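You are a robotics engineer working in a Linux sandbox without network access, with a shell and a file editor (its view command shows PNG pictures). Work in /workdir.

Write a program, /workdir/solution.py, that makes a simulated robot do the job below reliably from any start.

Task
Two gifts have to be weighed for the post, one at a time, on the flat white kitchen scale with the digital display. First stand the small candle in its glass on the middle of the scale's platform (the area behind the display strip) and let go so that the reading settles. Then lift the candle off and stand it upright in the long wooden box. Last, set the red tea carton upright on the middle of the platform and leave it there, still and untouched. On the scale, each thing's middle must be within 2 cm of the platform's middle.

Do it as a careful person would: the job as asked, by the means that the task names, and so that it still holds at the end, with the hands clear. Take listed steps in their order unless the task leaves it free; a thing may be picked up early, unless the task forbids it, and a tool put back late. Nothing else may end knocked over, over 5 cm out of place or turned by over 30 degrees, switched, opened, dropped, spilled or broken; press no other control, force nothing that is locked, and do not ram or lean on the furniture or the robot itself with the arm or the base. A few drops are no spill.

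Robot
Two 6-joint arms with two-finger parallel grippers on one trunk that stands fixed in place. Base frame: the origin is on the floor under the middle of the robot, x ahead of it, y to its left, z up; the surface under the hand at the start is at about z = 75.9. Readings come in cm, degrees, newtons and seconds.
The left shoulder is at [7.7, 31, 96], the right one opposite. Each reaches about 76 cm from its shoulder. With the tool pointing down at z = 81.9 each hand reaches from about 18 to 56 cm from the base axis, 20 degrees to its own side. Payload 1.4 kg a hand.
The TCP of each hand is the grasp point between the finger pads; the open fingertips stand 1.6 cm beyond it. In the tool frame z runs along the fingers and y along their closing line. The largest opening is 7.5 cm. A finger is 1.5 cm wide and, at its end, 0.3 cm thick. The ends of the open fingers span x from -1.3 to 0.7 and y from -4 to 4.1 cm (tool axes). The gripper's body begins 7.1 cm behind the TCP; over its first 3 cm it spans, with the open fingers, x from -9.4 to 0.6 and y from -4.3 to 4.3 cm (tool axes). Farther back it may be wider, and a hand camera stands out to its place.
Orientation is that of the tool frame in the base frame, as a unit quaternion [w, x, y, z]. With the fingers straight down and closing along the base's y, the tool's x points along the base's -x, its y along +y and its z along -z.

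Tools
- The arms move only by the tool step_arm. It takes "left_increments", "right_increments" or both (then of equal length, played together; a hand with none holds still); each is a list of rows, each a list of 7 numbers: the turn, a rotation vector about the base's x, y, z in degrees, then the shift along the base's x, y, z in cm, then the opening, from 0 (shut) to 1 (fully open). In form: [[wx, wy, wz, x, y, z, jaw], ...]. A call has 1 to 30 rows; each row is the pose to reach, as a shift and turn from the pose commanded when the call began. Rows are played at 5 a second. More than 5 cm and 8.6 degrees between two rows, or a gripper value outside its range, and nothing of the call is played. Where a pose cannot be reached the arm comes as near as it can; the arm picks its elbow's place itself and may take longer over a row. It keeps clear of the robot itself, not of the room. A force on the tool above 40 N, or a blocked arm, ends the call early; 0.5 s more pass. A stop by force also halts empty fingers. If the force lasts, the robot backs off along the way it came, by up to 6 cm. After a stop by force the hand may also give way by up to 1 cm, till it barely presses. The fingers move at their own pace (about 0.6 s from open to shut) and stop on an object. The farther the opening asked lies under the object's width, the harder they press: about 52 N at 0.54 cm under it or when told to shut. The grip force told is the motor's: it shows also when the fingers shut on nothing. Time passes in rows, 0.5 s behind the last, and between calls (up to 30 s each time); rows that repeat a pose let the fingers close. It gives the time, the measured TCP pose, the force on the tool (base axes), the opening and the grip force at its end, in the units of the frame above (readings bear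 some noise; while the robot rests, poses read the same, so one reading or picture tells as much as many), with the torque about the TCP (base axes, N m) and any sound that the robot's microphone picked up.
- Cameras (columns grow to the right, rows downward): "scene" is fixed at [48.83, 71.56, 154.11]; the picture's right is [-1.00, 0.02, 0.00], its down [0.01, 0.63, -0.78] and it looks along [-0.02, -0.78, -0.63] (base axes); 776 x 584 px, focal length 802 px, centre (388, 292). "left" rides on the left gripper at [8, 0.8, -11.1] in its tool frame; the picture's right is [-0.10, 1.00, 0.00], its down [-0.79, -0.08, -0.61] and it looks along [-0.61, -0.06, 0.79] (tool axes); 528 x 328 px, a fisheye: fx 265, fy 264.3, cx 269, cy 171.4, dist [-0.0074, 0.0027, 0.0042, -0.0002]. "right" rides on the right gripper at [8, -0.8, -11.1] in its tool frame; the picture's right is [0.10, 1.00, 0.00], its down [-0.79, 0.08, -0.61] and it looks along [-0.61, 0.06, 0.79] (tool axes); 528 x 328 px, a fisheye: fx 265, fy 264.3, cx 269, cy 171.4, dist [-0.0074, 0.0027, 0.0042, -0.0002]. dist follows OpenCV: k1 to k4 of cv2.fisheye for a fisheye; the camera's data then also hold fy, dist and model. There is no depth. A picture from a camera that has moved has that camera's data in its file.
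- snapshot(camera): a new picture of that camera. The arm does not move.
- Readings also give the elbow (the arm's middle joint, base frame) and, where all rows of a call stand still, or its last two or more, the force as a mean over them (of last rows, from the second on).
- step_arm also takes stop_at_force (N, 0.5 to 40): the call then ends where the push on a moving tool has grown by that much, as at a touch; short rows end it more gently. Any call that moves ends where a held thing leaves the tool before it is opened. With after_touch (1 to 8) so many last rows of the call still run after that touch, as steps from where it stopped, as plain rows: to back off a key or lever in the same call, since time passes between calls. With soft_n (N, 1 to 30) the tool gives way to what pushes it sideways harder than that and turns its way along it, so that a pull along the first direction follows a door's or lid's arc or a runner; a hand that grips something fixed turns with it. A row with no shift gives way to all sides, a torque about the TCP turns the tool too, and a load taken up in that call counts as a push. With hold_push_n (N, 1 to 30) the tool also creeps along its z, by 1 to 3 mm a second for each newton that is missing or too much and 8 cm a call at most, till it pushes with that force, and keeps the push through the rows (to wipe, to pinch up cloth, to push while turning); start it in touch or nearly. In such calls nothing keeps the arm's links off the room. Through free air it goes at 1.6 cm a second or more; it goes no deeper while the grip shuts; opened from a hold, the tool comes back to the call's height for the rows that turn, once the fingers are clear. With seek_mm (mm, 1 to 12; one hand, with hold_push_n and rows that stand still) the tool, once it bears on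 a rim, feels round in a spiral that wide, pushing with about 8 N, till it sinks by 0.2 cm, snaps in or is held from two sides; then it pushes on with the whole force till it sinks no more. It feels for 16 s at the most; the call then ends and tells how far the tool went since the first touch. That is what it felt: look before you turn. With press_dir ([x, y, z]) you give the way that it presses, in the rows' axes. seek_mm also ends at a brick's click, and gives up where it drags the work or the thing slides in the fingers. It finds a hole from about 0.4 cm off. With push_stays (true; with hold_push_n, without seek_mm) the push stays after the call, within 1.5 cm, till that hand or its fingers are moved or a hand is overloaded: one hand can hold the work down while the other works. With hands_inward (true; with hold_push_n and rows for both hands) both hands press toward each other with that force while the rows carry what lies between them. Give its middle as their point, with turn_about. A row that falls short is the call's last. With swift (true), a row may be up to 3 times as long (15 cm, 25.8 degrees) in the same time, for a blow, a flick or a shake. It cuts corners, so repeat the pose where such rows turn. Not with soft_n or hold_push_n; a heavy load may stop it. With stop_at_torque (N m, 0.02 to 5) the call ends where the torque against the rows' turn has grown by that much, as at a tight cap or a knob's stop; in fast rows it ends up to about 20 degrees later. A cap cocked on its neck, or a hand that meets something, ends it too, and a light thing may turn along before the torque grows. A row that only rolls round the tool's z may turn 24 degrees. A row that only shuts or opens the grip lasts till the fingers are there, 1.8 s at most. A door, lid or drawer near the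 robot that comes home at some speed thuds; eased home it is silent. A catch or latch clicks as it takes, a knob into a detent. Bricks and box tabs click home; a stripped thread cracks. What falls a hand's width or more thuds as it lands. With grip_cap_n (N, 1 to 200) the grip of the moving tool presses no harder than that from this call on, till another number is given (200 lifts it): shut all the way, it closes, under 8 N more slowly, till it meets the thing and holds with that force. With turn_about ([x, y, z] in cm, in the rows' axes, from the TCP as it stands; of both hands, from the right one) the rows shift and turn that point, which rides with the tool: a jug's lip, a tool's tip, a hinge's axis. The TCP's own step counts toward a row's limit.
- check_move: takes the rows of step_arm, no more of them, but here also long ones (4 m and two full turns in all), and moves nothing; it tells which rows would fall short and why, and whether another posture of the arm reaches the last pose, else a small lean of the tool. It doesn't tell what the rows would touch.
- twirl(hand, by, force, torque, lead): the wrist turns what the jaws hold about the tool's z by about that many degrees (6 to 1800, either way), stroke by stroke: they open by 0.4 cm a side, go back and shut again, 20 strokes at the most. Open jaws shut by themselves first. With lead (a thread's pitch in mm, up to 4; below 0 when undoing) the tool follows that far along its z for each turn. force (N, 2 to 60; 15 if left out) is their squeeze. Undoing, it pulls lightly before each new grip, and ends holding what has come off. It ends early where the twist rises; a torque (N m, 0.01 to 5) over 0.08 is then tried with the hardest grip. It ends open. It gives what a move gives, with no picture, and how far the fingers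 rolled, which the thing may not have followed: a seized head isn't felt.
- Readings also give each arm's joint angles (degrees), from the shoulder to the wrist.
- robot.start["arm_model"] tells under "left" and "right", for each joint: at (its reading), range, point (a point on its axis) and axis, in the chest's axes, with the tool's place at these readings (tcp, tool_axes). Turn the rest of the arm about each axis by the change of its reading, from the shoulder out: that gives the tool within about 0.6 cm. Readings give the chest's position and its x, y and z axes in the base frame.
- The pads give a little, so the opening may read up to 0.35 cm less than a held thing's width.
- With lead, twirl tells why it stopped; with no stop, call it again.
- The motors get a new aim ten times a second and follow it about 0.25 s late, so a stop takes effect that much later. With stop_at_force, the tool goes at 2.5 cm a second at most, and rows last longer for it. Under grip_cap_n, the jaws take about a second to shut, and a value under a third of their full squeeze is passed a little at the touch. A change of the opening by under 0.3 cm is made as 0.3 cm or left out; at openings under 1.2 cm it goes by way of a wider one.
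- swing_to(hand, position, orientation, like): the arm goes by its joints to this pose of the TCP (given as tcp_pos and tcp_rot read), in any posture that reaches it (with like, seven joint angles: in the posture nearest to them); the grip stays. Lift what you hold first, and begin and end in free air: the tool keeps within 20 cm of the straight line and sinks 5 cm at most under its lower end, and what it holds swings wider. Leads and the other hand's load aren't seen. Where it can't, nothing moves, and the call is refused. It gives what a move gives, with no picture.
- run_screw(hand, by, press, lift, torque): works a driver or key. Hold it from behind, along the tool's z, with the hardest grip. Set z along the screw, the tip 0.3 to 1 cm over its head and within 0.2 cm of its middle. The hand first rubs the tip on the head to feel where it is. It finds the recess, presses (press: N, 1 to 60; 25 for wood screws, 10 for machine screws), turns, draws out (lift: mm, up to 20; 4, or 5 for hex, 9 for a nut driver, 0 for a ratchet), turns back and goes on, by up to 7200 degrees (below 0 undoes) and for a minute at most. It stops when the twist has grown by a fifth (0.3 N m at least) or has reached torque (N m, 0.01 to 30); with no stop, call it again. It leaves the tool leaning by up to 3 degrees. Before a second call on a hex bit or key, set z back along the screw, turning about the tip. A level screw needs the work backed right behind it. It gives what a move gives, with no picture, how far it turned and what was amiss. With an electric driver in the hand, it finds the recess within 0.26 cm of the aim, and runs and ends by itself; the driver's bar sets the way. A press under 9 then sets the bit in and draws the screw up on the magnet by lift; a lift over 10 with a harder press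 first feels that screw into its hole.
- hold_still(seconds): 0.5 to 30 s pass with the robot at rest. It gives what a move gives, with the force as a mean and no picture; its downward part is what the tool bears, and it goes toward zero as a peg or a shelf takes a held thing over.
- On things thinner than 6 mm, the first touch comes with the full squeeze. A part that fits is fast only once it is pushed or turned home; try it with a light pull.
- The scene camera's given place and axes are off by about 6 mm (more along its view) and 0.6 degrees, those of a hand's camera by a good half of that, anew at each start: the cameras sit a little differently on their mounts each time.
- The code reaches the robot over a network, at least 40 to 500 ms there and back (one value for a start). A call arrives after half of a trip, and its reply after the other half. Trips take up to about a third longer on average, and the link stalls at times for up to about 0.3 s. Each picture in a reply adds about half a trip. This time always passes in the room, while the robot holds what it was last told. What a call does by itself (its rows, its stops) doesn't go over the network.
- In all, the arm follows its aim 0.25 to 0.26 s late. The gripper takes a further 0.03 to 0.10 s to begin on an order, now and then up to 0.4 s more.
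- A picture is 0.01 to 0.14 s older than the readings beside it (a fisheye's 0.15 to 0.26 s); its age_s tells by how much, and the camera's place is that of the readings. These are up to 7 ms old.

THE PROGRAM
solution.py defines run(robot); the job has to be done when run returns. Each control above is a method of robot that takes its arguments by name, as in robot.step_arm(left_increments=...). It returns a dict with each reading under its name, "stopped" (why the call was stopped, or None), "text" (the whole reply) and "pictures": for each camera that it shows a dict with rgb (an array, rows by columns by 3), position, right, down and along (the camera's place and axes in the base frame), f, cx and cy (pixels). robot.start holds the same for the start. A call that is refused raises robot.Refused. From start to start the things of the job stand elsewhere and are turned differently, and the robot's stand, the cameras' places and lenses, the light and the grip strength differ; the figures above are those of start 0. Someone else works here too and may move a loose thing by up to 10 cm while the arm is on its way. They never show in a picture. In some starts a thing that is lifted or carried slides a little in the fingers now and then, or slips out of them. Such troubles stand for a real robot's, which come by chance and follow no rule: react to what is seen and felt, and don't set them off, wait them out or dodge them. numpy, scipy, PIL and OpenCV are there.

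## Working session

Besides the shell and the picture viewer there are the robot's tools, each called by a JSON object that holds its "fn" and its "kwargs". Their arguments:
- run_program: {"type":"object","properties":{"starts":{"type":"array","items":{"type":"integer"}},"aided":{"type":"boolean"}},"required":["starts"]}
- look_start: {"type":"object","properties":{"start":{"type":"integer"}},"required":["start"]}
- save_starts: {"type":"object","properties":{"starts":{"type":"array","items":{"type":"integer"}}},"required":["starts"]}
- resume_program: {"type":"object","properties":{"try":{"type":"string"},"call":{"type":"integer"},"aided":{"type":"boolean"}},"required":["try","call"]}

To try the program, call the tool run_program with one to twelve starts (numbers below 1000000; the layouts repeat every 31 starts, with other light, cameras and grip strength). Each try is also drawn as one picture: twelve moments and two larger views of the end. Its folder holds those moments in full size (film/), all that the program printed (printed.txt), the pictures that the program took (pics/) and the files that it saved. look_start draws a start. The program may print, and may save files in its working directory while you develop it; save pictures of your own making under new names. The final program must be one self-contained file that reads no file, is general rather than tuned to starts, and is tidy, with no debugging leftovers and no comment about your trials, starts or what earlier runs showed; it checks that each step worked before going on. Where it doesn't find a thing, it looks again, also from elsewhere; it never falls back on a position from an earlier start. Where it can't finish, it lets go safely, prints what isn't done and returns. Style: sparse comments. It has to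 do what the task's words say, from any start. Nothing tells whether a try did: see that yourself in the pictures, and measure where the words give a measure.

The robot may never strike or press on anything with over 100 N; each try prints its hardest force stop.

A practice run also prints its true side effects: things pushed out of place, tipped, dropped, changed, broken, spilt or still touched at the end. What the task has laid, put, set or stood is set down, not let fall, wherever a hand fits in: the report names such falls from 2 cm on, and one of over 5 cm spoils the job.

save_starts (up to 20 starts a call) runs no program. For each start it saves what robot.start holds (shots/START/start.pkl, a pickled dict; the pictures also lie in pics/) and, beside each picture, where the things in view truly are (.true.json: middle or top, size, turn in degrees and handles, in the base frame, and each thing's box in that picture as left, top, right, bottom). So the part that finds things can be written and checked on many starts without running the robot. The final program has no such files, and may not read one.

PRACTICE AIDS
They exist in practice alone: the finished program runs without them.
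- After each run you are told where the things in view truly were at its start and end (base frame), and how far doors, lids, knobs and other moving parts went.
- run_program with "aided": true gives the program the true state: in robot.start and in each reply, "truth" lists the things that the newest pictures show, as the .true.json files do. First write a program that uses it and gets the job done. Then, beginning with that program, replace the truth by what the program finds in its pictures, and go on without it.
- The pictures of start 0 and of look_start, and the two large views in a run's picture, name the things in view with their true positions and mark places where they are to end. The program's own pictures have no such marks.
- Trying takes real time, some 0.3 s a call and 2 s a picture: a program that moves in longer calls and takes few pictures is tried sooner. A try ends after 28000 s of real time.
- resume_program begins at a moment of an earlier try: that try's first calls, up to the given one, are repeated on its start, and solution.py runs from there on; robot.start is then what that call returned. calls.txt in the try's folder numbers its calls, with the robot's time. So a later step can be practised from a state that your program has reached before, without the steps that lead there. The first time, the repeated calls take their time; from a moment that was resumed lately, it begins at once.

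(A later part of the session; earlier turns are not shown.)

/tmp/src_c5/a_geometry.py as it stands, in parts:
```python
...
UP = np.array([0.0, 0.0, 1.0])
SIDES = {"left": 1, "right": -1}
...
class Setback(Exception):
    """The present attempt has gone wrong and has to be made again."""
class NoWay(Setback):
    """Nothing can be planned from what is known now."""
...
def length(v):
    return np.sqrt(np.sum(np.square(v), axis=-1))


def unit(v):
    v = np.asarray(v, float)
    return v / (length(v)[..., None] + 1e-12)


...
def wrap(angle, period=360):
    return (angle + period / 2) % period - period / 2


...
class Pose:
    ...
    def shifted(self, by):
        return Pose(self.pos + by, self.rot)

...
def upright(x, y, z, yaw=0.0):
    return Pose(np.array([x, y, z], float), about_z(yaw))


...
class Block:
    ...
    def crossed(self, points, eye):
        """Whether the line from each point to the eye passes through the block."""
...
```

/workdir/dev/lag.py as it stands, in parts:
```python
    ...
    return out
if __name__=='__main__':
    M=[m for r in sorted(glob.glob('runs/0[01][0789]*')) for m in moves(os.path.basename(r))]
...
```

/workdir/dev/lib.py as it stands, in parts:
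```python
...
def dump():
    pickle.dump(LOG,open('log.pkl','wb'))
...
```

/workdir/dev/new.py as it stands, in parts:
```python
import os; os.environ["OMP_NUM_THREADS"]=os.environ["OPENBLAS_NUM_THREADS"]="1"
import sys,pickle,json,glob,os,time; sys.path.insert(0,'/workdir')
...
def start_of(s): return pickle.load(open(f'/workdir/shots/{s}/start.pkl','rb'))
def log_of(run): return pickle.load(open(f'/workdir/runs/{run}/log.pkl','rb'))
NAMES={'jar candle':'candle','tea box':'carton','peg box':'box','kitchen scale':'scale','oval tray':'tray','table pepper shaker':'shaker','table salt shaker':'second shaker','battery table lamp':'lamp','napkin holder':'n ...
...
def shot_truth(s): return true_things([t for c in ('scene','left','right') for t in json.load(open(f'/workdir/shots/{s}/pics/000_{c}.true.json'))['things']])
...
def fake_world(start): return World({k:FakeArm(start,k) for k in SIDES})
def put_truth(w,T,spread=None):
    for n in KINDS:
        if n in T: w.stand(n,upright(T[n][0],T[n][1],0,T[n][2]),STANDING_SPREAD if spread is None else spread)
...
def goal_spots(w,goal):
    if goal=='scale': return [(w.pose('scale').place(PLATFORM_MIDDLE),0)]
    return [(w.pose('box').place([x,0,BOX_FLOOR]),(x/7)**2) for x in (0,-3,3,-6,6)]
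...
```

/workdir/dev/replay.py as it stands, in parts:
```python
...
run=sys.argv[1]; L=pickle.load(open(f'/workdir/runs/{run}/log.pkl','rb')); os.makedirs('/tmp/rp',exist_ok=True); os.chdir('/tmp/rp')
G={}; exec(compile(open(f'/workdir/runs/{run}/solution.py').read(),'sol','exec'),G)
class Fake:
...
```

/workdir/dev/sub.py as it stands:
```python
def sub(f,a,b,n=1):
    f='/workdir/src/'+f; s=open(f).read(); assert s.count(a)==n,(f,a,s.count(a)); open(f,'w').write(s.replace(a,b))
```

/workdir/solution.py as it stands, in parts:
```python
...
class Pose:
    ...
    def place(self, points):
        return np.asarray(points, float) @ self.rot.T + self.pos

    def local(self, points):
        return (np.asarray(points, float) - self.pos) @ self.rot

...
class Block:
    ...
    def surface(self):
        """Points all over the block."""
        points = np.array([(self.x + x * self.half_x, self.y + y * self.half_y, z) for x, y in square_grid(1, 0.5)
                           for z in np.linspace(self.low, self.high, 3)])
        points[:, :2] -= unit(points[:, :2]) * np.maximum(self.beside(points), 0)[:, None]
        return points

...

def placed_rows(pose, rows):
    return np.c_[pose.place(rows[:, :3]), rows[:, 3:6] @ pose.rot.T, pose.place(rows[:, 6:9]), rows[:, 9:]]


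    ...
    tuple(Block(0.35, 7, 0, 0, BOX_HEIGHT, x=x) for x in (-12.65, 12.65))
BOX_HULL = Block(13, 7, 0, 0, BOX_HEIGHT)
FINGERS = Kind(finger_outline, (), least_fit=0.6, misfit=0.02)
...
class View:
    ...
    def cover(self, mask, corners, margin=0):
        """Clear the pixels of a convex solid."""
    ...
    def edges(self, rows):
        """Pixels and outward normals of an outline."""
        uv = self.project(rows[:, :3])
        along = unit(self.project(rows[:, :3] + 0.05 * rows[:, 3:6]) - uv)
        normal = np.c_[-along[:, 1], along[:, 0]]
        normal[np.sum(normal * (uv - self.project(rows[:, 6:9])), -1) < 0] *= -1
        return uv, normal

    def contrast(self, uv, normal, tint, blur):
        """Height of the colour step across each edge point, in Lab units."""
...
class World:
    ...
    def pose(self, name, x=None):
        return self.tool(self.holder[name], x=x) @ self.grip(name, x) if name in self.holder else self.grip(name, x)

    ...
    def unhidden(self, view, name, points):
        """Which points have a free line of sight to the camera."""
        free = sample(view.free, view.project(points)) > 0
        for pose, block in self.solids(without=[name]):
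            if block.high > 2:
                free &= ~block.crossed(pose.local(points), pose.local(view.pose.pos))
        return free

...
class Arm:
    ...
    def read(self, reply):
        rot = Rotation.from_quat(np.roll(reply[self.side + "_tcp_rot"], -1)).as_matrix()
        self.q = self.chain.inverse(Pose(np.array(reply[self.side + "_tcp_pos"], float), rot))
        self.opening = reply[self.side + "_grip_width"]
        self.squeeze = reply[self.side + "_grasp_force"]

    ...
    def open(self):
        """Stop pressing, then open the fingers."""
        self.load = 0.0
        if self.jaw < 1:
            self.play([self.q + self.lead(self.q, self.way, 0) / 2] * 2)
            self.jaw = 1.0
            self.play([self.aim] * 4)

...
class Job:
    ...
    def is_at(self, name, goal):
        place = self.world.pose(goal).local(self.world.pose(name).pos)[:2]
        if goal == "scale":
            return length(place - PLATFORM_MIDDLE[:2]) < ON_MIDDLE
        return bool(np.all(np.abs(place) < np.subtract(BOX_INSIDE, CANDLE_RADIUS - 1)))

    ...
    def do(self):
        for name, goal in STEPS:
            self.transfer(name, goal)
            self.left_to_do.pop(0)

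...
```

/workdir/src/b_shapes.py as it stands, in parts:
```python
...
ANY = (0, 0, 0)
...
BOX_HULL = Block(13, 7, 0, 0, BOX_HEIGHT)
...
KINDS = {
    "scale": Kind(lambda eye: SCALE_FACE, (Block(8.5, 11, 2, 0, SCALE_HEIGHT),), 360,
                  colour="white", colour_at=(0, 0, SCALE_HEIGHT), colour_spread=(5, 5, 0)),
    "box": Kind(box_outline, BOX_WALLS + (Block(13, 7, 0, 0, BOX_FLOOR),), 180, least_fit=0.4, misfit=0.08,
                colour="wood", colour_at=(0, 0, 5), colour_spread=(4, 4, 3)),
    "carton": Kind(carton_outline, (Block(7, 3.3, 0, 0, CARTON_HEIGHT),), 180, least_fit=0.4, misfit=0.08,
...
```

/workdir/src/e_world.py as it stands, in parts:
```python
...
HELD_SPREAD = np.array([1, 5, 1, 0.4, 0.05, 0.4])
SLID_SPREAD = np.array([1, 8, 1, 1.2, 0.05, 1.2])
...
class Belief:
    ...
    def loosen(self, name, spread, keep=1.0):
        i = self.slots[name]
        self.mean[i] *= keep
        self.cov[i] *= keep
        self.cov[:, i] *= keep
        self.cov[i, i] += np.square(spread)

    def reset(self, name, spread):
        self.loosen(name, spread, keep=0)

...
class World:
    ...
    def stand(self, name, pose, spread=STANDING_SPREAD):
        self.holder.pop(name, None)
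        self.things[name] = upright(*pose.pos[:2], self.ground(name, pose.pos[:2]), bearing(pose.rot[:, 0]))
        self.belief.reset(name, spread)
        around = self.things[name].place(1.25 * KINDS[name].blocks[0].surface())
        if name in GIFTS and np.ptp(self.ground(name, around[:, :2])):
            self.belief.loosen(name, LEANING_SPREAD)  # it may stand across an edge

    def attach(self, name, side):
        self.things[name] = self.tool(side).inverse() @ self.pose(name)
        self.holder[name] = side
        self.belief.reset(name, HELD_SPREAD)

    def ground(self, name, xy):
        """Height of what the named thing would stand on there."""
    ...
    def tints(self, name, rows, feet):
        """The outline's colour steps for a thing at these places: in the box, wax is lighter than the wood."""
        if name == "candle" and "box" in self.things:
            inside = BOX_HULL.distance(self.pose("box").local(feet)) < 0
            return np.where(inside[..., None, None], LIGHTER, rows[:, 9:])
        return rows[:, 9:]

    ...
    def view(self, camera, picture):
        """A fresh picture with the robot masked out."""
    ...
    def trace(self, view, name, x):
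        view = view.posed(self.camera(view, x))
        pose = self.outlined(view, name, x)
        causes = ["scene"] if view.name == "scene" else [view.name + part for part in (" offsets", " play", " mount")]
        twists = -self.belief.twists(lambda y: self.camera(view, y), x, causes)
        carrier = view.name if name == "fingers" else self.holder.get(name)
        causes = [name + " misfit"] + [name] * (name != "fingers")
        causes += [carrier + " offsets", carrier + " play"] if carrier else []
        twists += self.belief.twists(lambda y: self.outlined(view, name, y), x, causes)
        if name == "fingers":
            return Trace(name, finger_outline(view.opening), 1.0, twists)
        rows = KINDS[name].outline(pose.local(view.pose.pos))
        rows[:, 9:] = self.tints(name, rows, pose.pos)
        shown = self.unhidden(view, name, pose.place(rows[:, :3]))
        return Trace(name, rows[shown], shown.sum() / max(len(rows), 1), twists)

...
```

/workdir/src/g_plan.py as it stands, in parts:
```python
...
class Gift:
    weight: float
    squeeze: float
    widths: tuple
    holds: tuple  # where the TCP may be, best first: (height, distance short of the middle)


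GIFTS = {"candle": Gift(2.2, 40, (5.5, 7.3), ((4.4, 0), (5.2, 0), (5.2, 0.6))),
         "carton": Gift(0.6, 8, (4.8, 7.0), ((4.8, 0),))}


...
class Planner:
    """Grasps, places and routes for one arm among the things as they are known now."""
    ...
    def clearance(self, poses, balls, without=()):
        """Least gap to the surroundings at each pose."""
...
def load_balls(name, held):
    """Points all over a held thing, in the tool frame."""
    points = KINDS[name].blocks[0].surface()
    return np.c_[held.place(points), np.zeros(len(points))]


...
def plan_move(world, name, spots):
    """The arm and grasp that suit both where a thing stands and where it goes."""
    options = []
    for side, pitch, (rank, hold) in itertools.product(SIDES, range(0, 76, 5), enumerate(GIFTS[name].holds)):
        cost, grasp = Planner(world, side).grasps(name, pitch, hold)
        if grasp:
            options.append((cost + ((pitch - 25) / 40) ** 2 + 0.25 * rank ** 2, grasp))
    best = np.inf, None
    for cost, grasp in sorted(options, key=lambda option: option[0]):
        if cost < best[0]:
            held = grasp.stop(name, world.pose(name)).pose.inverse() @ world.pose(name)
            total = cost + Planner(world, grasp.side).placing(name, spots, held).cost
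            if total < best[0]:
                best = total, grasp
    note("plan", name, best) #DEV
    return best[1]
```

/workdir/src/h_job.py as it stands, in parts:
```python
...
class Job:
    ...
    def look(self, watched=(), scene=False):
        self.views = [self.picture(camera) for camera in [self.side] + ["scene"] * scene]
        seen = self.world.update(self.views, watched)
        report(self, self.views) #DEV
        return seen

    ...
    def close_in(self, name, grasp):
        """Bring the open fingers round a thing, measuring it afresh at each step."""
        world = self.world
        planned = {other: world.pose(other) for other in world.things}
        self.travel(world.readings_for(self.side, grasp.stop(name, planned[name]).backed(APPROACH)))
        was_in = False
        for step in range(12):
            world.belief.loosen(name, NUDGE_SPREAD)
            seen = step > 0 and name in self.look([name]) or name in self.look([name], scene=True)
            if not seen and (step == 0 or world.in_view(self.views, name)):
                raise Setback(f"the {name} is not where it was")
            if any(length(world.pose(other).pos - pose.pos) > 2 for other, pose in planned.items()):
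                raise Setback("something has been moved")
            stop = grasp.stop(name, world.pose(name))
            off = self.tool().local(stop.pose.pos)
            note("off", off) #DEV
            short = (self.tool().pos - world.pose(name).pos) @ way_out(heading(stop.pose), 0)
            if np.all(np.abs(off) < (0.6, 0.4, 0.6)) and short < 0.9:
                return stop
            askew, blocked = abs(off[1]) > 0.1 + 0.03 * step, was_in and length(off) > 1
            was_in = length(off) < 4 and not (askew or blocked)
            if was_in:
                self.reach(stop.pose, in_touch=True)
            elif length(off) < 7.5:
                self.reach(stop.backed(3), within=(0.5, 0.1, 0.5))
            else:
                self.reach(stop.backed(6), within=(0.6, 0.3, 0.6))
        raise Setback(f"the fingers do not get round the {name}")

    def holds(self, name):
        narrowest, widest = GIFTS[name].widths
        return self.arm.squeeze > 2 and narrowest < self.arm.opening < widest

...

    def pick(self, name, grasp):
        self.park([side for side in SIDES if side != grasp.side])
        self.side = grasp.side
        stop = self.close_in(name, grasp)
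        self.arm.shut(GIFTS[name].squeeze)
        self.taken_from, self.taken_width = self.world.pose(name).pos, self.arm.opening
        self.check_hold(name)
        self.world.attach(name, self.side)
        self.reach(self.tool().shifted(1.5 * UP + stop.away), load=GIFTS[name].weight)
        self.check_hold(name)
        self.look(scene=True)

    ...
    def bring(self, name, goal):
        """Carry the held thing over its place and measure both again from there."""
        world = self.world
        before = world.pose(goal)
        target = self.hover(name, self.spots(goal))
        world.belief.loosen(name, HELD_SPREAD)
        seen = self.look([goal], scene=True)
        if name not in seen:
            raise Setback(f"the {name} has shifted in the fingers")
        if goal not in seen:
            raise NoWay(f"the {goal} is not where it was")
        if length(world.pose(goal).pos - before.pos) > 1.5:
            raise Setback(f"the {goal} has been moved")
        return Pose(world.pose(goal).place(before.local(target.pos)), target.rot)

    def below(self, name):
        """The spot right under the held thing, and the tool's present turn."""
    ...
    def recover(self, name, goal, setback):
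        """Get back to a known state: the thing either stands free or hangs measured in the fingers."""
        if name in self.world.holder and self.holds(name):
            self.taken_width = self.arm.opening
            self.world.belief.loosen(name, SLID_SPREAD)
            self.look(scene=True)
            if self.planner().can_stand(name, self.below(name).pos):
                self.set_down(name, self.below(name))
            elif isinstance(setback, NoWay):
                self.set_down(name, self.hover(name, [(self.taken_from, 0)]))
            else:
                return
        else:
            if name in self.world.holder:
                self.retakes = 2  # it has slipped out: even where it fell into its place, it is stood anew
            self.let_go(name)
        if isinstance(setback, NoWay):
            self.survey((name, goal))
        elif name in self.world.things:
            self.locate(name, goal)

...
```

View /tmp/v/a.png

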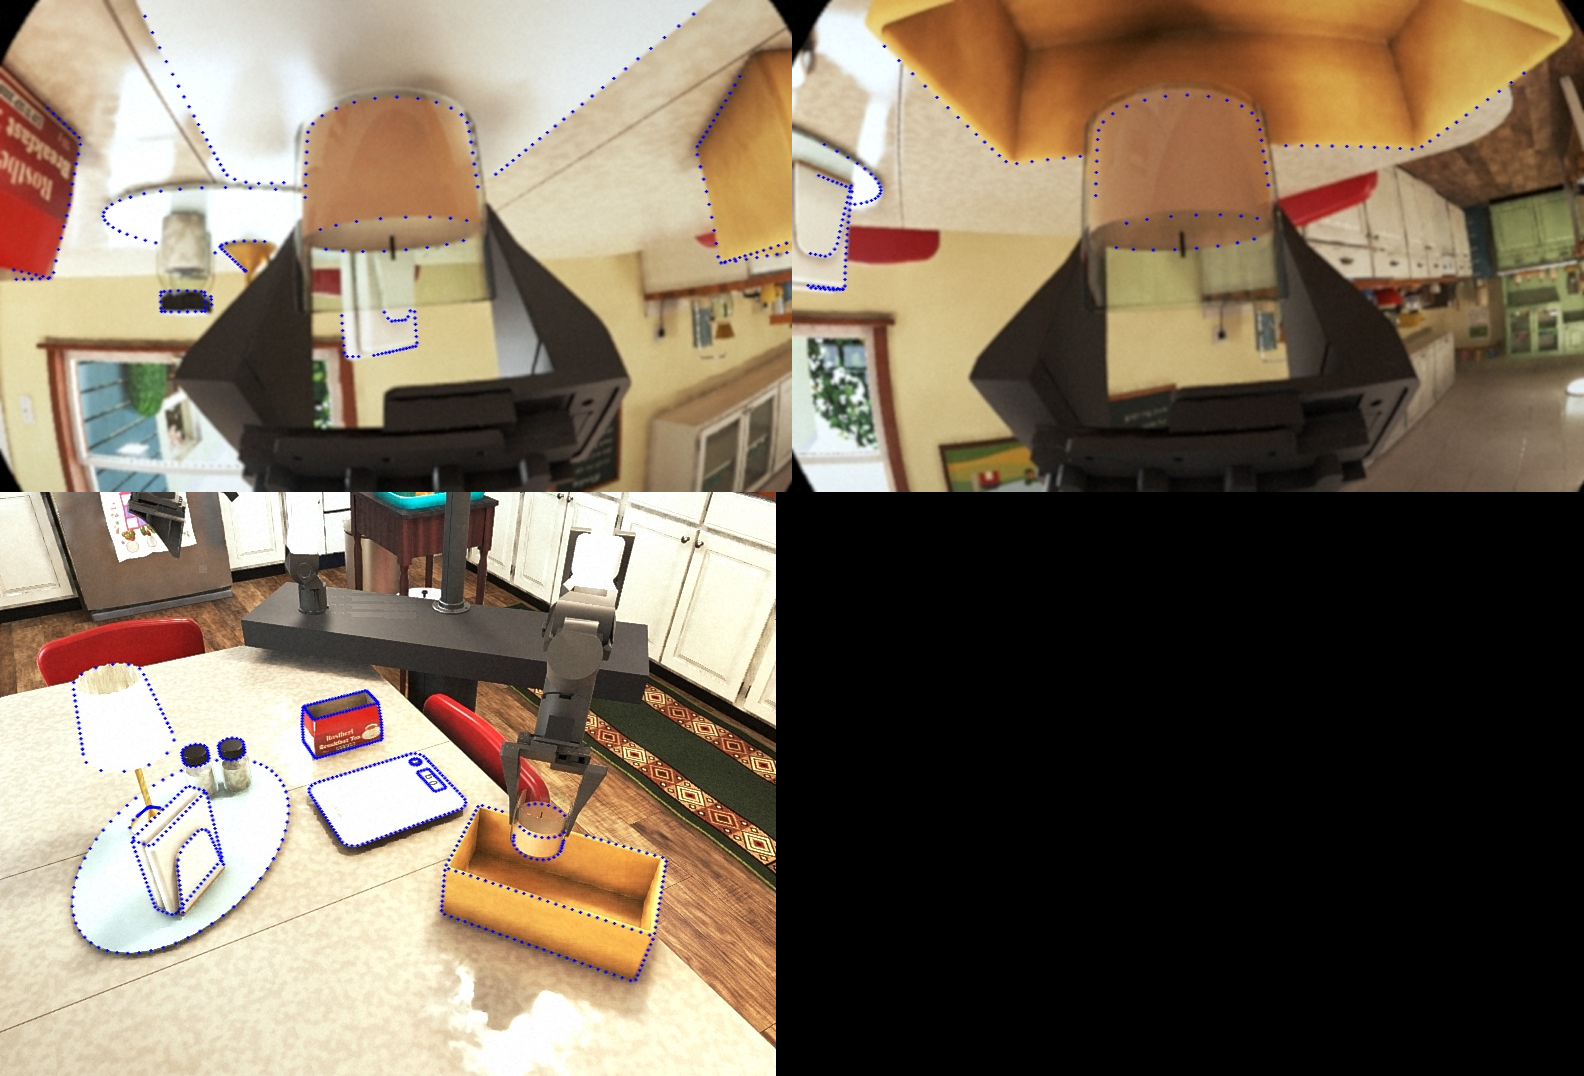

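```bash
cd /workdir && cat > /tmp/harvest.py <<'E'
import os; os.environ["OMP_NUM_THREADS"]=os.environ["OPENBLAS_NUM_THREADS"]="1"
import sys,pickle,numpy as np
run=sys.argv[1]; L=pickle.load(open(f'/workdir/runs/{run}/log.pkl','rb')); os.makedirs('/tmp/rp/'+run,exist_ok=True); os.chdir('/tmp/rp/'+run)
G={'__name__':'sol'}; exec(compile(open(f'/workdir/runs/{run}/solution.py').read(),'sol','exec'),G)
class Fake:
    start=L[0][1]; Refused=KeyError; i=0
    def __getattr__(s,k):
        def call(**kw):
            Fake.i+=1; assert L[Fake.i][0]==k,(Fake.i,k); return L[Fake.i][1]
        return call
OUT=[]
def report(job,views):
    w=job.world
    if 'candle' not in w.things or 'box' not in w.things: return
    for v in views:
        p=w.pose('candle'); rows=G['KINDS']['candle'].outline(p.local(v.pose.pos)); rows=G['placed_rows'](p,rows)
        ok=w.unhidden(v,'candle',rows[:,:3]); uv,n=v.edges(rows)
        m=np.ones_like(v.free); v.cover(m,w.pose('box').place(G['BOX_HULL'].surface())); over=G['sample'](m,uv)==0
        steps=[]
        v.contrast(uv,n,rows[:,9:],1.4); gx,gy=v.cache[[k for k in v.cache if not isinstance(k,str) and abs(k-1.414)<.01][0]]
        for o in np.linspace(-1.5,1.5,5):
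            a,b=G['sample'](gx,uv+o*n),G['sample'](gy,uv+o*n)
            steps.append((-(a*n[:,:1]+b*n[:,1:]),b*n[:,:1]-a*n[:,1:]))
        t=G['TRUTH'].get('candle'); err=np.linalg.norm(p.place([0,0,3.3])-t[0]) if t else 9
        OUT.append(dict(run=run,i=Fake.i,cam=v.name,held='candle' in w.holder,inbox=job.is_at('candle','box'),ok=ok,over=over,steps=np.array(steps),tint=rows[:,9:],err=err))
G['report']=report
job=G['Job'](G['Spy'](Fake()))
try: job.do()
except Exception as e: print(run,repr(e))
pickle.dump(OUT,open(f'/tmp/rp/{run}.pkl','wb'))
E
ls -d runs/017_* | xargs -n1 basename | timeout 570 xargs -P2 -n1 python3 /tmp/harvest.py | grep -v Setback:; ls /tmp/rp/*.pkl | wc -l
```

```text
017_start101 NoWay('no arm can take the carton to the scale')
017_start105 NoWay('there is no room to set the candle down')
12
```

```bash
cd /workdir && cat > /tmp/tint.py <<'E'
import pickle,glob,numpy as np
np.set_printoptions(precision=2,suppress=True,linewidth=170)
R=[r for f in sorted(glob.glob('/tmp/rp/017*.pkl')) for r in pickle.load(open(f,'rb')) if r['err']<1.2]
def sure(r,tint,sel):
    ac,al=r['steps'][:,0][:,sel],r['steps'][:,1][:,sel]
    c=np.linalg.norm(ac,axis=-1)-np.linalg.norm(al,axis=-1) if tint is None else np.sum(ac*tint,-1)-np.abs(np.sum(al*tint,-1))
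    c=np.maximum(c,0); return (c/(c+6)).max(0).mean()
T={'WAX':(0,.8,1.5),'LIGHT':(1,0,0),'WHITER':(1,0,-.7),'P1':(.7,0,-1),'P2':(.4,0,-1),'B':(0,0,-1),'ANY':None}
for held in (True,False):
  for inbox in (True,False):
    for cam in ('scene','hand'):
        out=[];D=[]
        for r in R:
            sel=r['ok']&r['over']&(r['tint'][:,2]>0)
            if r['held']==held and r['inbox']==inbox and (r['cam']=='scene')==(cam=='scene') and sel.sum()>=6:
                out.append([sure(r,None if t is None else np.array(t),sel) for t in T.values()]); D.append(r['steps'][2,0][sel].mean(0))
        if out: print('held',held,'inbox',inbox,cam,len(out),list(T),'\n  mean',np.mean(out,0),'\n  min ',np.min(out,0),'Lab',np.mean(D,0),np.std(D,0))
print('off the box, held')
for cam in ('scene','hand'):
    out=[]
    for r in R:
        sel=r['ok']&~r['over']&(r['tint'][:,2]>0)
        if r['held'] and (r['cam']=='scene')==(cam=='scene') and sel.sum()>=10: out.append([sure(r,None if t is None else np.array(t),sel) for t in T.values()])
    print(cam,len(out),np.mean(out,0),np.percentile(out,5,axis=0))
E
python3 /tmp/tint.py
```

```text
held True inbox True scene 11 ['WAX', 'LIGHT', 'WHITER', 'P1', 'P2', 'B', 'ANY'] 
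  mean [0.28 0.61 0.63 0.57 0.46 0.25 0.7 ] 
  min  [0.   0.23 0.24 0.32 0.3  0.03 0.47] Lab [11.13 -3.71  0.83] [5.44 2.87 2.16]
held True inbox True hand 12 ['WAX', 'LIGHT', 'WHITER', 'P1', 'P2', 'B', 'ANY'] 
  mean [0.32 0.42 0.38 0.26 0.17 0.1  0.5 ] 
  min  [0.12 0.19 0.14 0.08 0.06 0.02 0.29] Lab [5.25 1.32 1.97] [5.08 0.96 3.28]
held False inbox True scene 51 ['WAX', 'LIGHT', 'WHITER', 'P1', 'P2', 'B', 'ANY'] 
  mean [0.28 0.71 0.68 0.6  0.48 0.2  0.77] 
  min  [0.   0.41 0.42 0.36 0.21 0.   0.62] Lab [25.34 -5.33  1.61] [9.91 5.39 3.56]
held False inbox True hand 12 ['WAX', 'LIGHT', 'WHITER', 'P1', 'P2', 'B', 'ANY'] 
  mean [0.27 0.61 0.62 0.56 0.43 0.25 0.69] 
  min  [0.   0.51 0.53 0.32 0.1  0.   0.63] Lab [15.93 -4.31 -0.41] [6.29 4.73 5.47]
off the box, held
scene 24 [0.72 0.22 0.11 0.05 0.02 0.   0.7 ] [0.62 0.   0.   0.   0.   0.   0.66]
hand 40 [0.62 0.2  0.12 0.06 0.02 0.05 0.69] [0.38 0.   0.   0.   0.   0.   0.61]
```

```bash
cd /workdir && python3 - <<'E'
exec(open('dev/sub.py').read())
sub('e_world.py','''        rows[:, 9:] = self.tints(name, rows, pose.pos)
        shown = self.unhidden(view, name, pose.place(rows[:, :3]))
''','''        points = pose.place(rows[:, :3])
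        if name == "candle" and "box" in self.things:
            box, beyond = self.pose("box"), points + 40 * unit(points - view.pose.pos)
            rows[BOX_HULL.crossed(box.local(beyond), box.local(view.pose.pos)), 9:] = ANY  # wax against wood
        rows[:, 9:] = self.tints(name, rows, pose.pos)
        shown = self.unhidden(view, name, points)
''')
sub('e_world.py','''    def attach(self, name, side):
''','''    def attach(self, name, side, spread=HELD_SPREAD):
''')
sub('e_world.py','''        self.belief.reset(name, HELD_SPREAD)
''','''        self.belief.reset(name, spread)
''')
sub('h_job.py','''        if name not in seen:
            raise Setback(f"the {name} has shifted in the fingers")
        if goal not in seen:
            raise NoWay(f"the {goal} is not where it was")
        if length(world.pose(goal).pos - before.pos) > 1.5:
            raise Setback(f"the {goal} has been moved")
''','''        if goal not in seen:
            raise NoWay(f"the {goal} is not where it was")
        if length(world.pose(goal).pos - before.pos) > 1.5:
            raise Setback(f"the {goal} has been moved")
        if name not in seen and self.find_in_fingers(name):
            raise Setback(f"the {name} has shifted in the fingers")
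''')
sub('h_job.py','''    def pick(self, name, grasp):
''','''    def find_in_fingers(self, name):
        self.world.attach(name, self.side, SLID_SPREAD)
        return name in self.look(scene=True)

    def pick(self, name, grasp):
''')
sub('h_job.py','''            self.world.belief.loosen(name, SLID_SPREAD)
            self.look(scene=True)
''','''            self.find_in_fingers(name)
''')
E
cat /tmp/p2.py; python3 - <<'E'
exec(open('/workdir/dev/new.py').read())
import glob
for d in sorted(glob.glob('runs/0*_start*')):
    run=os.path.basename(d)
    if run<'007': continue
    try: L=log_of(run)
    except Exception: continue
    last={}; first={}; held=False; ev=None
    for i,(k,r) in enumerate(L):
        if 'left_grip_width' in r: 
            was=held; held=any(r[s+'_grip_width']<7.3 for s in SIDES)
            if was or held: last={}; continue
        if held: continue
        for t in r.get('truth',[]):
            if 'centre' in t and t['name'] in NAMES:
                n=NAMES[t['name']]; c=np.array(t['centre'])
                if n in last and length(c-last[n][0])>3 and abs(c[2]-last[n][0][2])<2 and t['tilt']<5: print(run,i,n,last[n][0],(c-last[n][0]),'%.1f'%length(c-last[n][0]),'dyaw',wrap(t['yaw']-last[n][1]))
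                last[n]=c,t['yaw']
E
```

```text
exec(open('/workdir/dev/new.py').read())
VERBOSE=False
ims=[]
for s in map(int,sys.argv[1:]):
    st=start_of(s); w=fake_world(st); T=shot_truth(s); put_truth(w,T)
    if 'box' not in T: print(s,'no box'); continue
    im=np.full((420,400,3),255,np.uint8); f=lambda p:(int(200-p[1]*3.5),int(400-(p[0]-5)*4))
    for pose,b in w.solids():
        cv2.polylines(im,[np.array([f(pose.place([b.x+x*b.half_x,b.y+y*b.half_y,0])) for x,y in((1,1),(1,-1),(-1,-1),(-1,1))])],True,(150,150,150))
    for k,(name,goal) in enumerate((('candle','scale'),('candle','box'),('carton','scale'))):
        sp=goal_spots(w,goal); g=plan_move(w,name,sp)
        if g is None: print(s,name,goal,'NONE'); w.stand(name,upright(*sp[0][0])); continue
        stop=g.stop(name,w.pose(name)); arm=w.arms[g.side]; arm.q=arm.chain.inverse(stop.pose); w.attach(name,g.side)
        arm.q=arm.chain.inverse(stop.pose.shifted(1.5*UP+stop.away))
        P=Planner(w,g.side); held=w.grip(name); pl=P.placing(name,sp,held); spot=pl.pose.place(held.pos); t=time.time()
        try: path=P.carry(name,pl.pose.shifted(UP*P.height_to_clear(spot)))
        except NoWay: print(s,name,goal,'NOWAY'); w.stand(name,pl.pose@held); continue
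        t=time.time()-t; path=paced(arm.chain,arm.q,path,CALM); poses=[w.tool(g.side,q) for q in path]; feet=np.array([p.place(held.pos) for p in poses])
        gaps=P.clearance(poses,np.vstack([P.hand,load_balls(name,held)]))
        print(s,name,goal,g.side,g.pitch,g.hold,"sl %.1f"%arm.chain.slack(arm.chain.inverse(stop.pose)),'%.1fs gap %.1f'%(t,gaps.min()),'h',' '.join('%.0f'%h for h in feet[:,2]-76))
        for p in feet: cv2.circle(im,f(p),int(1+(p[2]-76)/3),[(255,0,0),(0,150,0),(0,0,255)][k])
        w.stand(name,pl.pose@held)
    cv2.putText(im,str(s),(5,20),0,.7,0); ims.append(im)
while len(ims)%4: ims.append(ims[0]*0)
cv2.imwrite('/tmp/v/a.png',np.vstack([np.hstack(ims[i:i+4]) for i in range(0,len(ims),4)]))
008_start12 65 carton [41.  -9.9 79.9] [-6.3  0.4  0. ] 6.3 dyaw 1.0
008_start5 67 carton [41.  -9.9 79.9] [-9.1 -4.2  0. ] 10.0 dyaw 3.0
009_start16 73 carton [41.  -9.9 79.9] [1.9 7.1 0. ] 7.3 dyaw 2.0
009_start18 67 carton [41.  -9.9 79.9] [-3.9 -3.4  0. ] 5.2 dyaw 3.0
010_start24 61 carton [41.  -9.9 79.9] [7.5 0.6 0. ] 7.5 dyaw 0.0
011_start22 14 candle [73.3  7.6 80.1] [ 0.7 -3.   0. ] 3.1 dyaw 0.0
011_start59 17 candle [69.7 11.  80.1] [ 3.8 -3.1  0. ] 4.9 dyaw 1.0
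011_start7 17 candle [69.8 11.1 80.1] [ 0.7 -4.4  0. ] 4.5 dyaw 1.0
013_start0 17 candle [73.3  7.6 80.1] [-1.5 -2.6  0. ] 3.0 dyaw 0.0
013_start6 14 candle [73.3  7.6 80.1] [ 0. -6.  0.] 6.0 dyaw -1.0
013_start9 36 candle [ 68.5 -14.8  80.1] [ 3.8 -5.4  0. ] 6.6 dyaw 2.0
015_start13 149 carton [ 66.5 -22.6  79.9] [2.3 5.4 0. ] 5.9 dyaw 0.0
015_start25 142 carton [41.  -9.9 79.9] [7.8 2.  0. ] 8.1 dyaw -4.0
015_start4 14 candle [76.9 11.1 80.1] [-0.9 -6.1  0. ] 6.2 dyaw -1.0
016_start24 65 candle [66.1 30.2 80. ] [-4.  -3.3  0. ] 5.2 dyaw 1.0
017_start101 66 carton [ 70.  -19.1  79.9] [ 6.3 -0.6  0. ] 6.3 dyaw -2.0
```

```bash
cd /workdir && python3 - <<'E'
exec(open('dev/sub.py').read())
sub('g_plan.py','''    holds: tuple  # where the TCP may be, best first: (height, distance short of the middle)


GIFTS = {"candle": Gift(2.2, 40, (5.5, 7.3), ((4.4, 0), (5.2, 0), (5.2, 0.6))),
         "carton": Gift(0.6, 8, (4.8, 7.0), ((4.8, 0),))}
''','''    holds: dict  # the cost of each place for the TCP: (height, distance short of the middle)


GIFTS = {"candle": Gift(2.2, 40, (5.5, 7.3), {(4.4, 0): 0, (5.2, 0): 0.25, (5.2, 0.6): 1}),
         "carton": Gift(0.6, 8, (4.8, 7.0), {(4.8, 0): 0, (4.8, 2): 1, (5.2, 4): 3, (5.4, 5.5): 8})}
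''')
sub('g_plan.py','''    for side, pitch, (rank, hold) in itertools.product(SIDES, range(0, 76, 5), enumerate(GIFTS[name].holds)):
''','''    for side, pitch, (hold, hold_cost) in itertools.product(SIDES, range(0, 76, 5), GIFTS[name].holds.items()):
''')
sub('g_plan.py','0.25 * rank ** 2','hold_cost')
sub('h_job.py','''            if np.all(np.abs(off) < (0.6, 0.4, 0.6)) and short < 0.9:
''','''            if np.all(np.abs(off) < (0.6, 0.4, 0.6)) and (name == "carton" or short < 0.9):
''')
E
cat > /tmp/env.py <<'E'
exec(open('/workdir/dev/new.py').read())
VERBOSE=False
s=int(sys.argv[1]); name=sys.argv[2]
st=start_of(s); T=shot_truth(s); w=fake_world(st); put_truth(w,T)
if name=='carton' and 'box' in w.things: w.stand('candle',upright(*w.pose('box').pos))
p0=w.pose(name); out=[f'{s} {name} {p0.pos} things {list(w.things)}  (rows: +x up; cols: +y left; * beyond 76 cm)']; t=time.time()
for dx in np.arange(10,-10.1,-2.5):
    row=''
    for dy in np.arange(10,-10.1,-2.5):
        if np.hypot(dx,dy)>10.7: row+='       '; continue
        w.stand(name,p0.shifted([dx,dy,0])); p=w.pose(name); P=Planner(w,'left')
        foot=p.place(KINDS[name].blocks[0].surface())[:,:2]
        g=w.ground(name,foot)
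        if P.clearance([p.shifted(UP*1.2)],load_balls(name,upright(0,0,0)),[name])[0]<0 or np.ptp(g)>1: row+='     # '; continue
        res=[]; globals()['note']=lambda *a: res.append(a)
        gr=plan_move(w,name,goal_spots(w,'scale')); d=min(length(p.pos+[0,0,3.5]-[7.7,y,96]) for y in (31,-31))
        row+=('%5.1f%s'%(res[-1][2][0],gr.side[0]) if gr else '  --%2.0f'%d)+('*' if d>76 else '~' if np.ptp(g) else ' ')
    out.append(row)
print('\n'.join(out),'\n%.0f s'%(time.time()-t))
E
printf "4 carton\n4 candle\n13 carton\n13 candle\n1 candle\n1 carton\n26 candle\n7 candle\n" | timeout 570 xargs -P2 -L1 python3 /tmp/env.py
```

```text
4 carton [ 70.  -19.1  76. ] things ['scale', 'box', 'carton', 'tray', 'lamp', 'shaker', 'second shaker', 'napkins', 'candle']  (rows: +x up; cols: +y left; * beyond 76 cm)
                       --76   --75   --75                      
        12.7r~ 12.7r  12.8r  13.0r  13.4r  14.0r  21.4r        
         4.8r~  4.8r   4.8r   4.9r   5.1r   5.6r   6.3r        
  3.9r~  4.0r   4.0r   4.1r   4.1r   4.2r   4.3r   4.5r   4.9r 
  4.1r   3.6r   3.6r   3.6r   3.7r   3.7r   3.8r   4.1r   4.2r 
     #   4.0r   2.3r   2.2r   2.2r   2.2r   2.3r   2.5r   2.8r 
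            #   2.5r   1.1r   1.1r   1.0r   1.0r   1.1r        
            #      #   2.0r   0.4r   0.4r   0.4r   0.5r        
                          #   1.9r   0.4r                       
22 s
4 candle [76.9 11.1 76.8] things ['scale', 'box', 'carton', 'tray', 'lamp', 'shaker', 'second shaker', 'napkins', 'candle']  (rows: +x up; cols: +y left; * beyond 76 cm)
                          #      #      #                      
         --79*     #      #      #      #      #      #        
            #   --77*  --78*  --78*  --79*     #      #        
     #      #      #   --75   --76*  --77*  --78*     #      # 
     #      #      #      #  10.8l  11.0l   --75   --76*     # 
     #      #      #      #   4.3l   3.5l   4.5l   7.3l~  --75~
            #      #   3.2l~  1.8l~  1.9l~  2.1l~  3.6l~       
         0.6l~  0.7l~  1.0l~  1.0l~  1.0l~  1.5l~  2.1l~       
                       0.5l~  0.9l~  0.9l~                      
44 s
13 carton [ 66.5 -22.6  76. ] things ['scale', 'box', 'carton', 'tray', 'lamp', 'shaker', 'second shaker', 'napkins', 'candle']  (rows: +x up; cols: +y left; * beyond 76 cm)
                       9.0r   9.4r  10.1r                      
         4.6r~  4.7r   4.8r   4.9r   5.1r   5.5r   6.3r        
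         3.8r~  3.9r   3.9r   4.0r   4.2r   4.4r   4.6r        
  3.2r~  3.1r   3.0r   3.1r   3.1r   3.3r   3.5r   4.0r   4.3r 
  3.3r   1.9r   1.6r   1.5r   1.5r   1.6r   1.9r   2.3r   2.6r 
     #   2.1r   0.5r   0.5r   0.5r   0.6r   0.6r   0.7r   1.0r 
            #   1.8r   0.3r   0.3r   0.3r   0.4r   0.4r        
            #      #   1.8r   0.2r   0.3r   0.3r   0.3r        
                          #   1.9r   0.2r                       
25 s
13 candle [73.3  7.6 76.8] things ['scale', 'box', 'carton', 'tray', 'lamp', 'shaker', 'second shaker', 'napkins', 'candle']  (rows: +x up; cols: +y left; * beyond 76 cm)
                          #      #      #                      
         --76*     #      #      #      #      #      #        
            #   --75   --75   --76*  --77*     #      #        
     #      #      #   --73  14.9l  11.8l   --75      #      # 
     #      #      #      #   6.8l   3.4l   4.3l  10.7l      # 
     #      #      #      #   3.4l   1.6l   1.8l   3.1l~  2.9r~
            #      #   2.5l~  1.2l~  1.0l~  1.1l~  1.3r~       
         0.5l~  0.6l~  0.7l~  0.6l~  0.6l~  1.0l~  0.7r~       
                       0.7l~  0.7l~  0.7l~                      
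72 s
1 candle [ 71.2 -16.8  76.8] things ['scale', 'box', 'carton', 'tray', 'lamp', 'shaker', 'second shaker', 'napkins', 'candle']  (rows: +x up; cols: +y left; * beyond 76 cm)
                          #      #      #                      
         --76~     #      #      #      #      #   --73        
         8.0r~     #      #      #      #   --71      #        
  5.3r~  2.7r~  4.0r~     #      #   8.4r   --68      #      # 
  2.0r~  1.3r~  1.4r~  1.1r   2.2r   6.9r   9.7r      #      # 
  1.2r~  0.8r~  0.8r~  0.8r   2.5r   8.4r  14.8r      #      # 
         0.7r~  0.3r~  0.8r   1.9r   6.9r      #      #        
         0.7r~  0.5r~  1.1r~  2.5r      #      #      #        
                       2.5r~     #      #                       
76 s
1 carton [41.  -9.9 76. ] things ['scale', 'box', 'carton', 'tray', 'lamp', 'shaker', 'second shaker', 'napkins', 'candle']  (rows: +x up; cols: +y left; * beyond 76 cm)
                          #   1.7l   0.7l~                     
            #      #   1.7l   0.1l   0.2l   0.7l~  1.1r~       
            #   1.7l   0.1l   0.1l   0.1l   0.2l   0.8l        
     #   1.7l   0.1l   0.1l   0.1l   0.1l   0.1l   0.2l   0.8l 
  1.7l   0.1l   0.1l   0.1l   0.1l   0.1l   0.1l   0.1l   0.3l 
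  0.1l   0.1l   0.1l   0.1l   0.1l   0.1l   0.1l   0.1l   0.2l 
         0.1l   0.1l   0.1l   0.1l   0.1l   0.1l   0.1l        
         0.1l   0.1l   0.1l   0.1l   0.1l   0.1l   0.1l        
                       0.1l   0.1l   0.1l                       
42 s
26 candle [73.3 14.6 76.8] things ['scale', 'box', 'carton', 'tray', 'lamp', 'shaker', 'second shaker', 'napkins', 'candle']  (rows: +x up; cols: +y left; * beyond 76 cm)
                          #      #      #                      
         --75      #      #      #      #      #      #        
            #   --73   --74  15.6l  16.2l      #      #        
     #      #      #   --71   7.5l   3.7l   5.6l      #      # 
     #      #      #      #   5.0l   1.5l   1.7l   2.7l      # 
     #      #      #   6.9l   2.5l   0.8l   1.0l   1.3l~  1.9l~
            #      #   1.2l~  0.8l~  0.4l~  0.6l~  0.6l~       
         0.2l~  0.2l~  0.3l~  0.2l~  0.1l~  0.5l~  0.8l~       
                       0.2l~  0.2l~  0.2l~                      
70 s
7 candle [69.8 11.1 76.8] things ['scale', 'box', 'carton', 'tray', 'lamp', 'shaker', 'second shaker', 'napkins', 'candle']  (rows: +x up; cols: +y left; * beyond 76 cm)
                          #      #      #                      
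         --72      #      #      #      #      #      #        
            #   --71   --71  10.6l   5.3l      #      #        
     #      #      #   --69   6.6l   2.7l   4.6l      #      # 
     #      #      #      #   5.6l   2.1l   1.9l   2.2l      # 
     #      #      #      #   3.4l   0.7l   1.1l   1.2l~  1.2r~
            #      #   1.2l~  1.1l~  0.5l~  0.7l~  0.7l~       
         0.5l~  0.6l~  0.6l~  0.4l~  0.3l~  0.7l~     #        
                       0.3l~  0.3l~  0.3l~                      
99 s
```

```bash
cd /workdir; cat dev/build.sh dev/final.sh; dev/build.sh; wc -l solution.py src/*.py; python -m py_compile solution.py && echo ok
```

```text
#!/bin/bash
cd /workdir; (cat src/*.py dev/tail.py "$@") > solution.py; python3 -c "import ast;ast.parse(open('solution.py').read())"
#!/bin/bash
cd /workdir; cat src/*.py | grep -v '#DEV' > solution.py; python3 -c "import ast;ast.parse(open('solution.py').read())"
  1767 solution.py
   148 src/a_geometry.py
   197 src/b_shapes.py
    99 src/c_camera.py
   121 src/d_kin.py
   439 src/e_world.py
   124 src/f_arm.py
   287 src/g_plan.py
   310 src/h_job.py
  3492 total
ok
```

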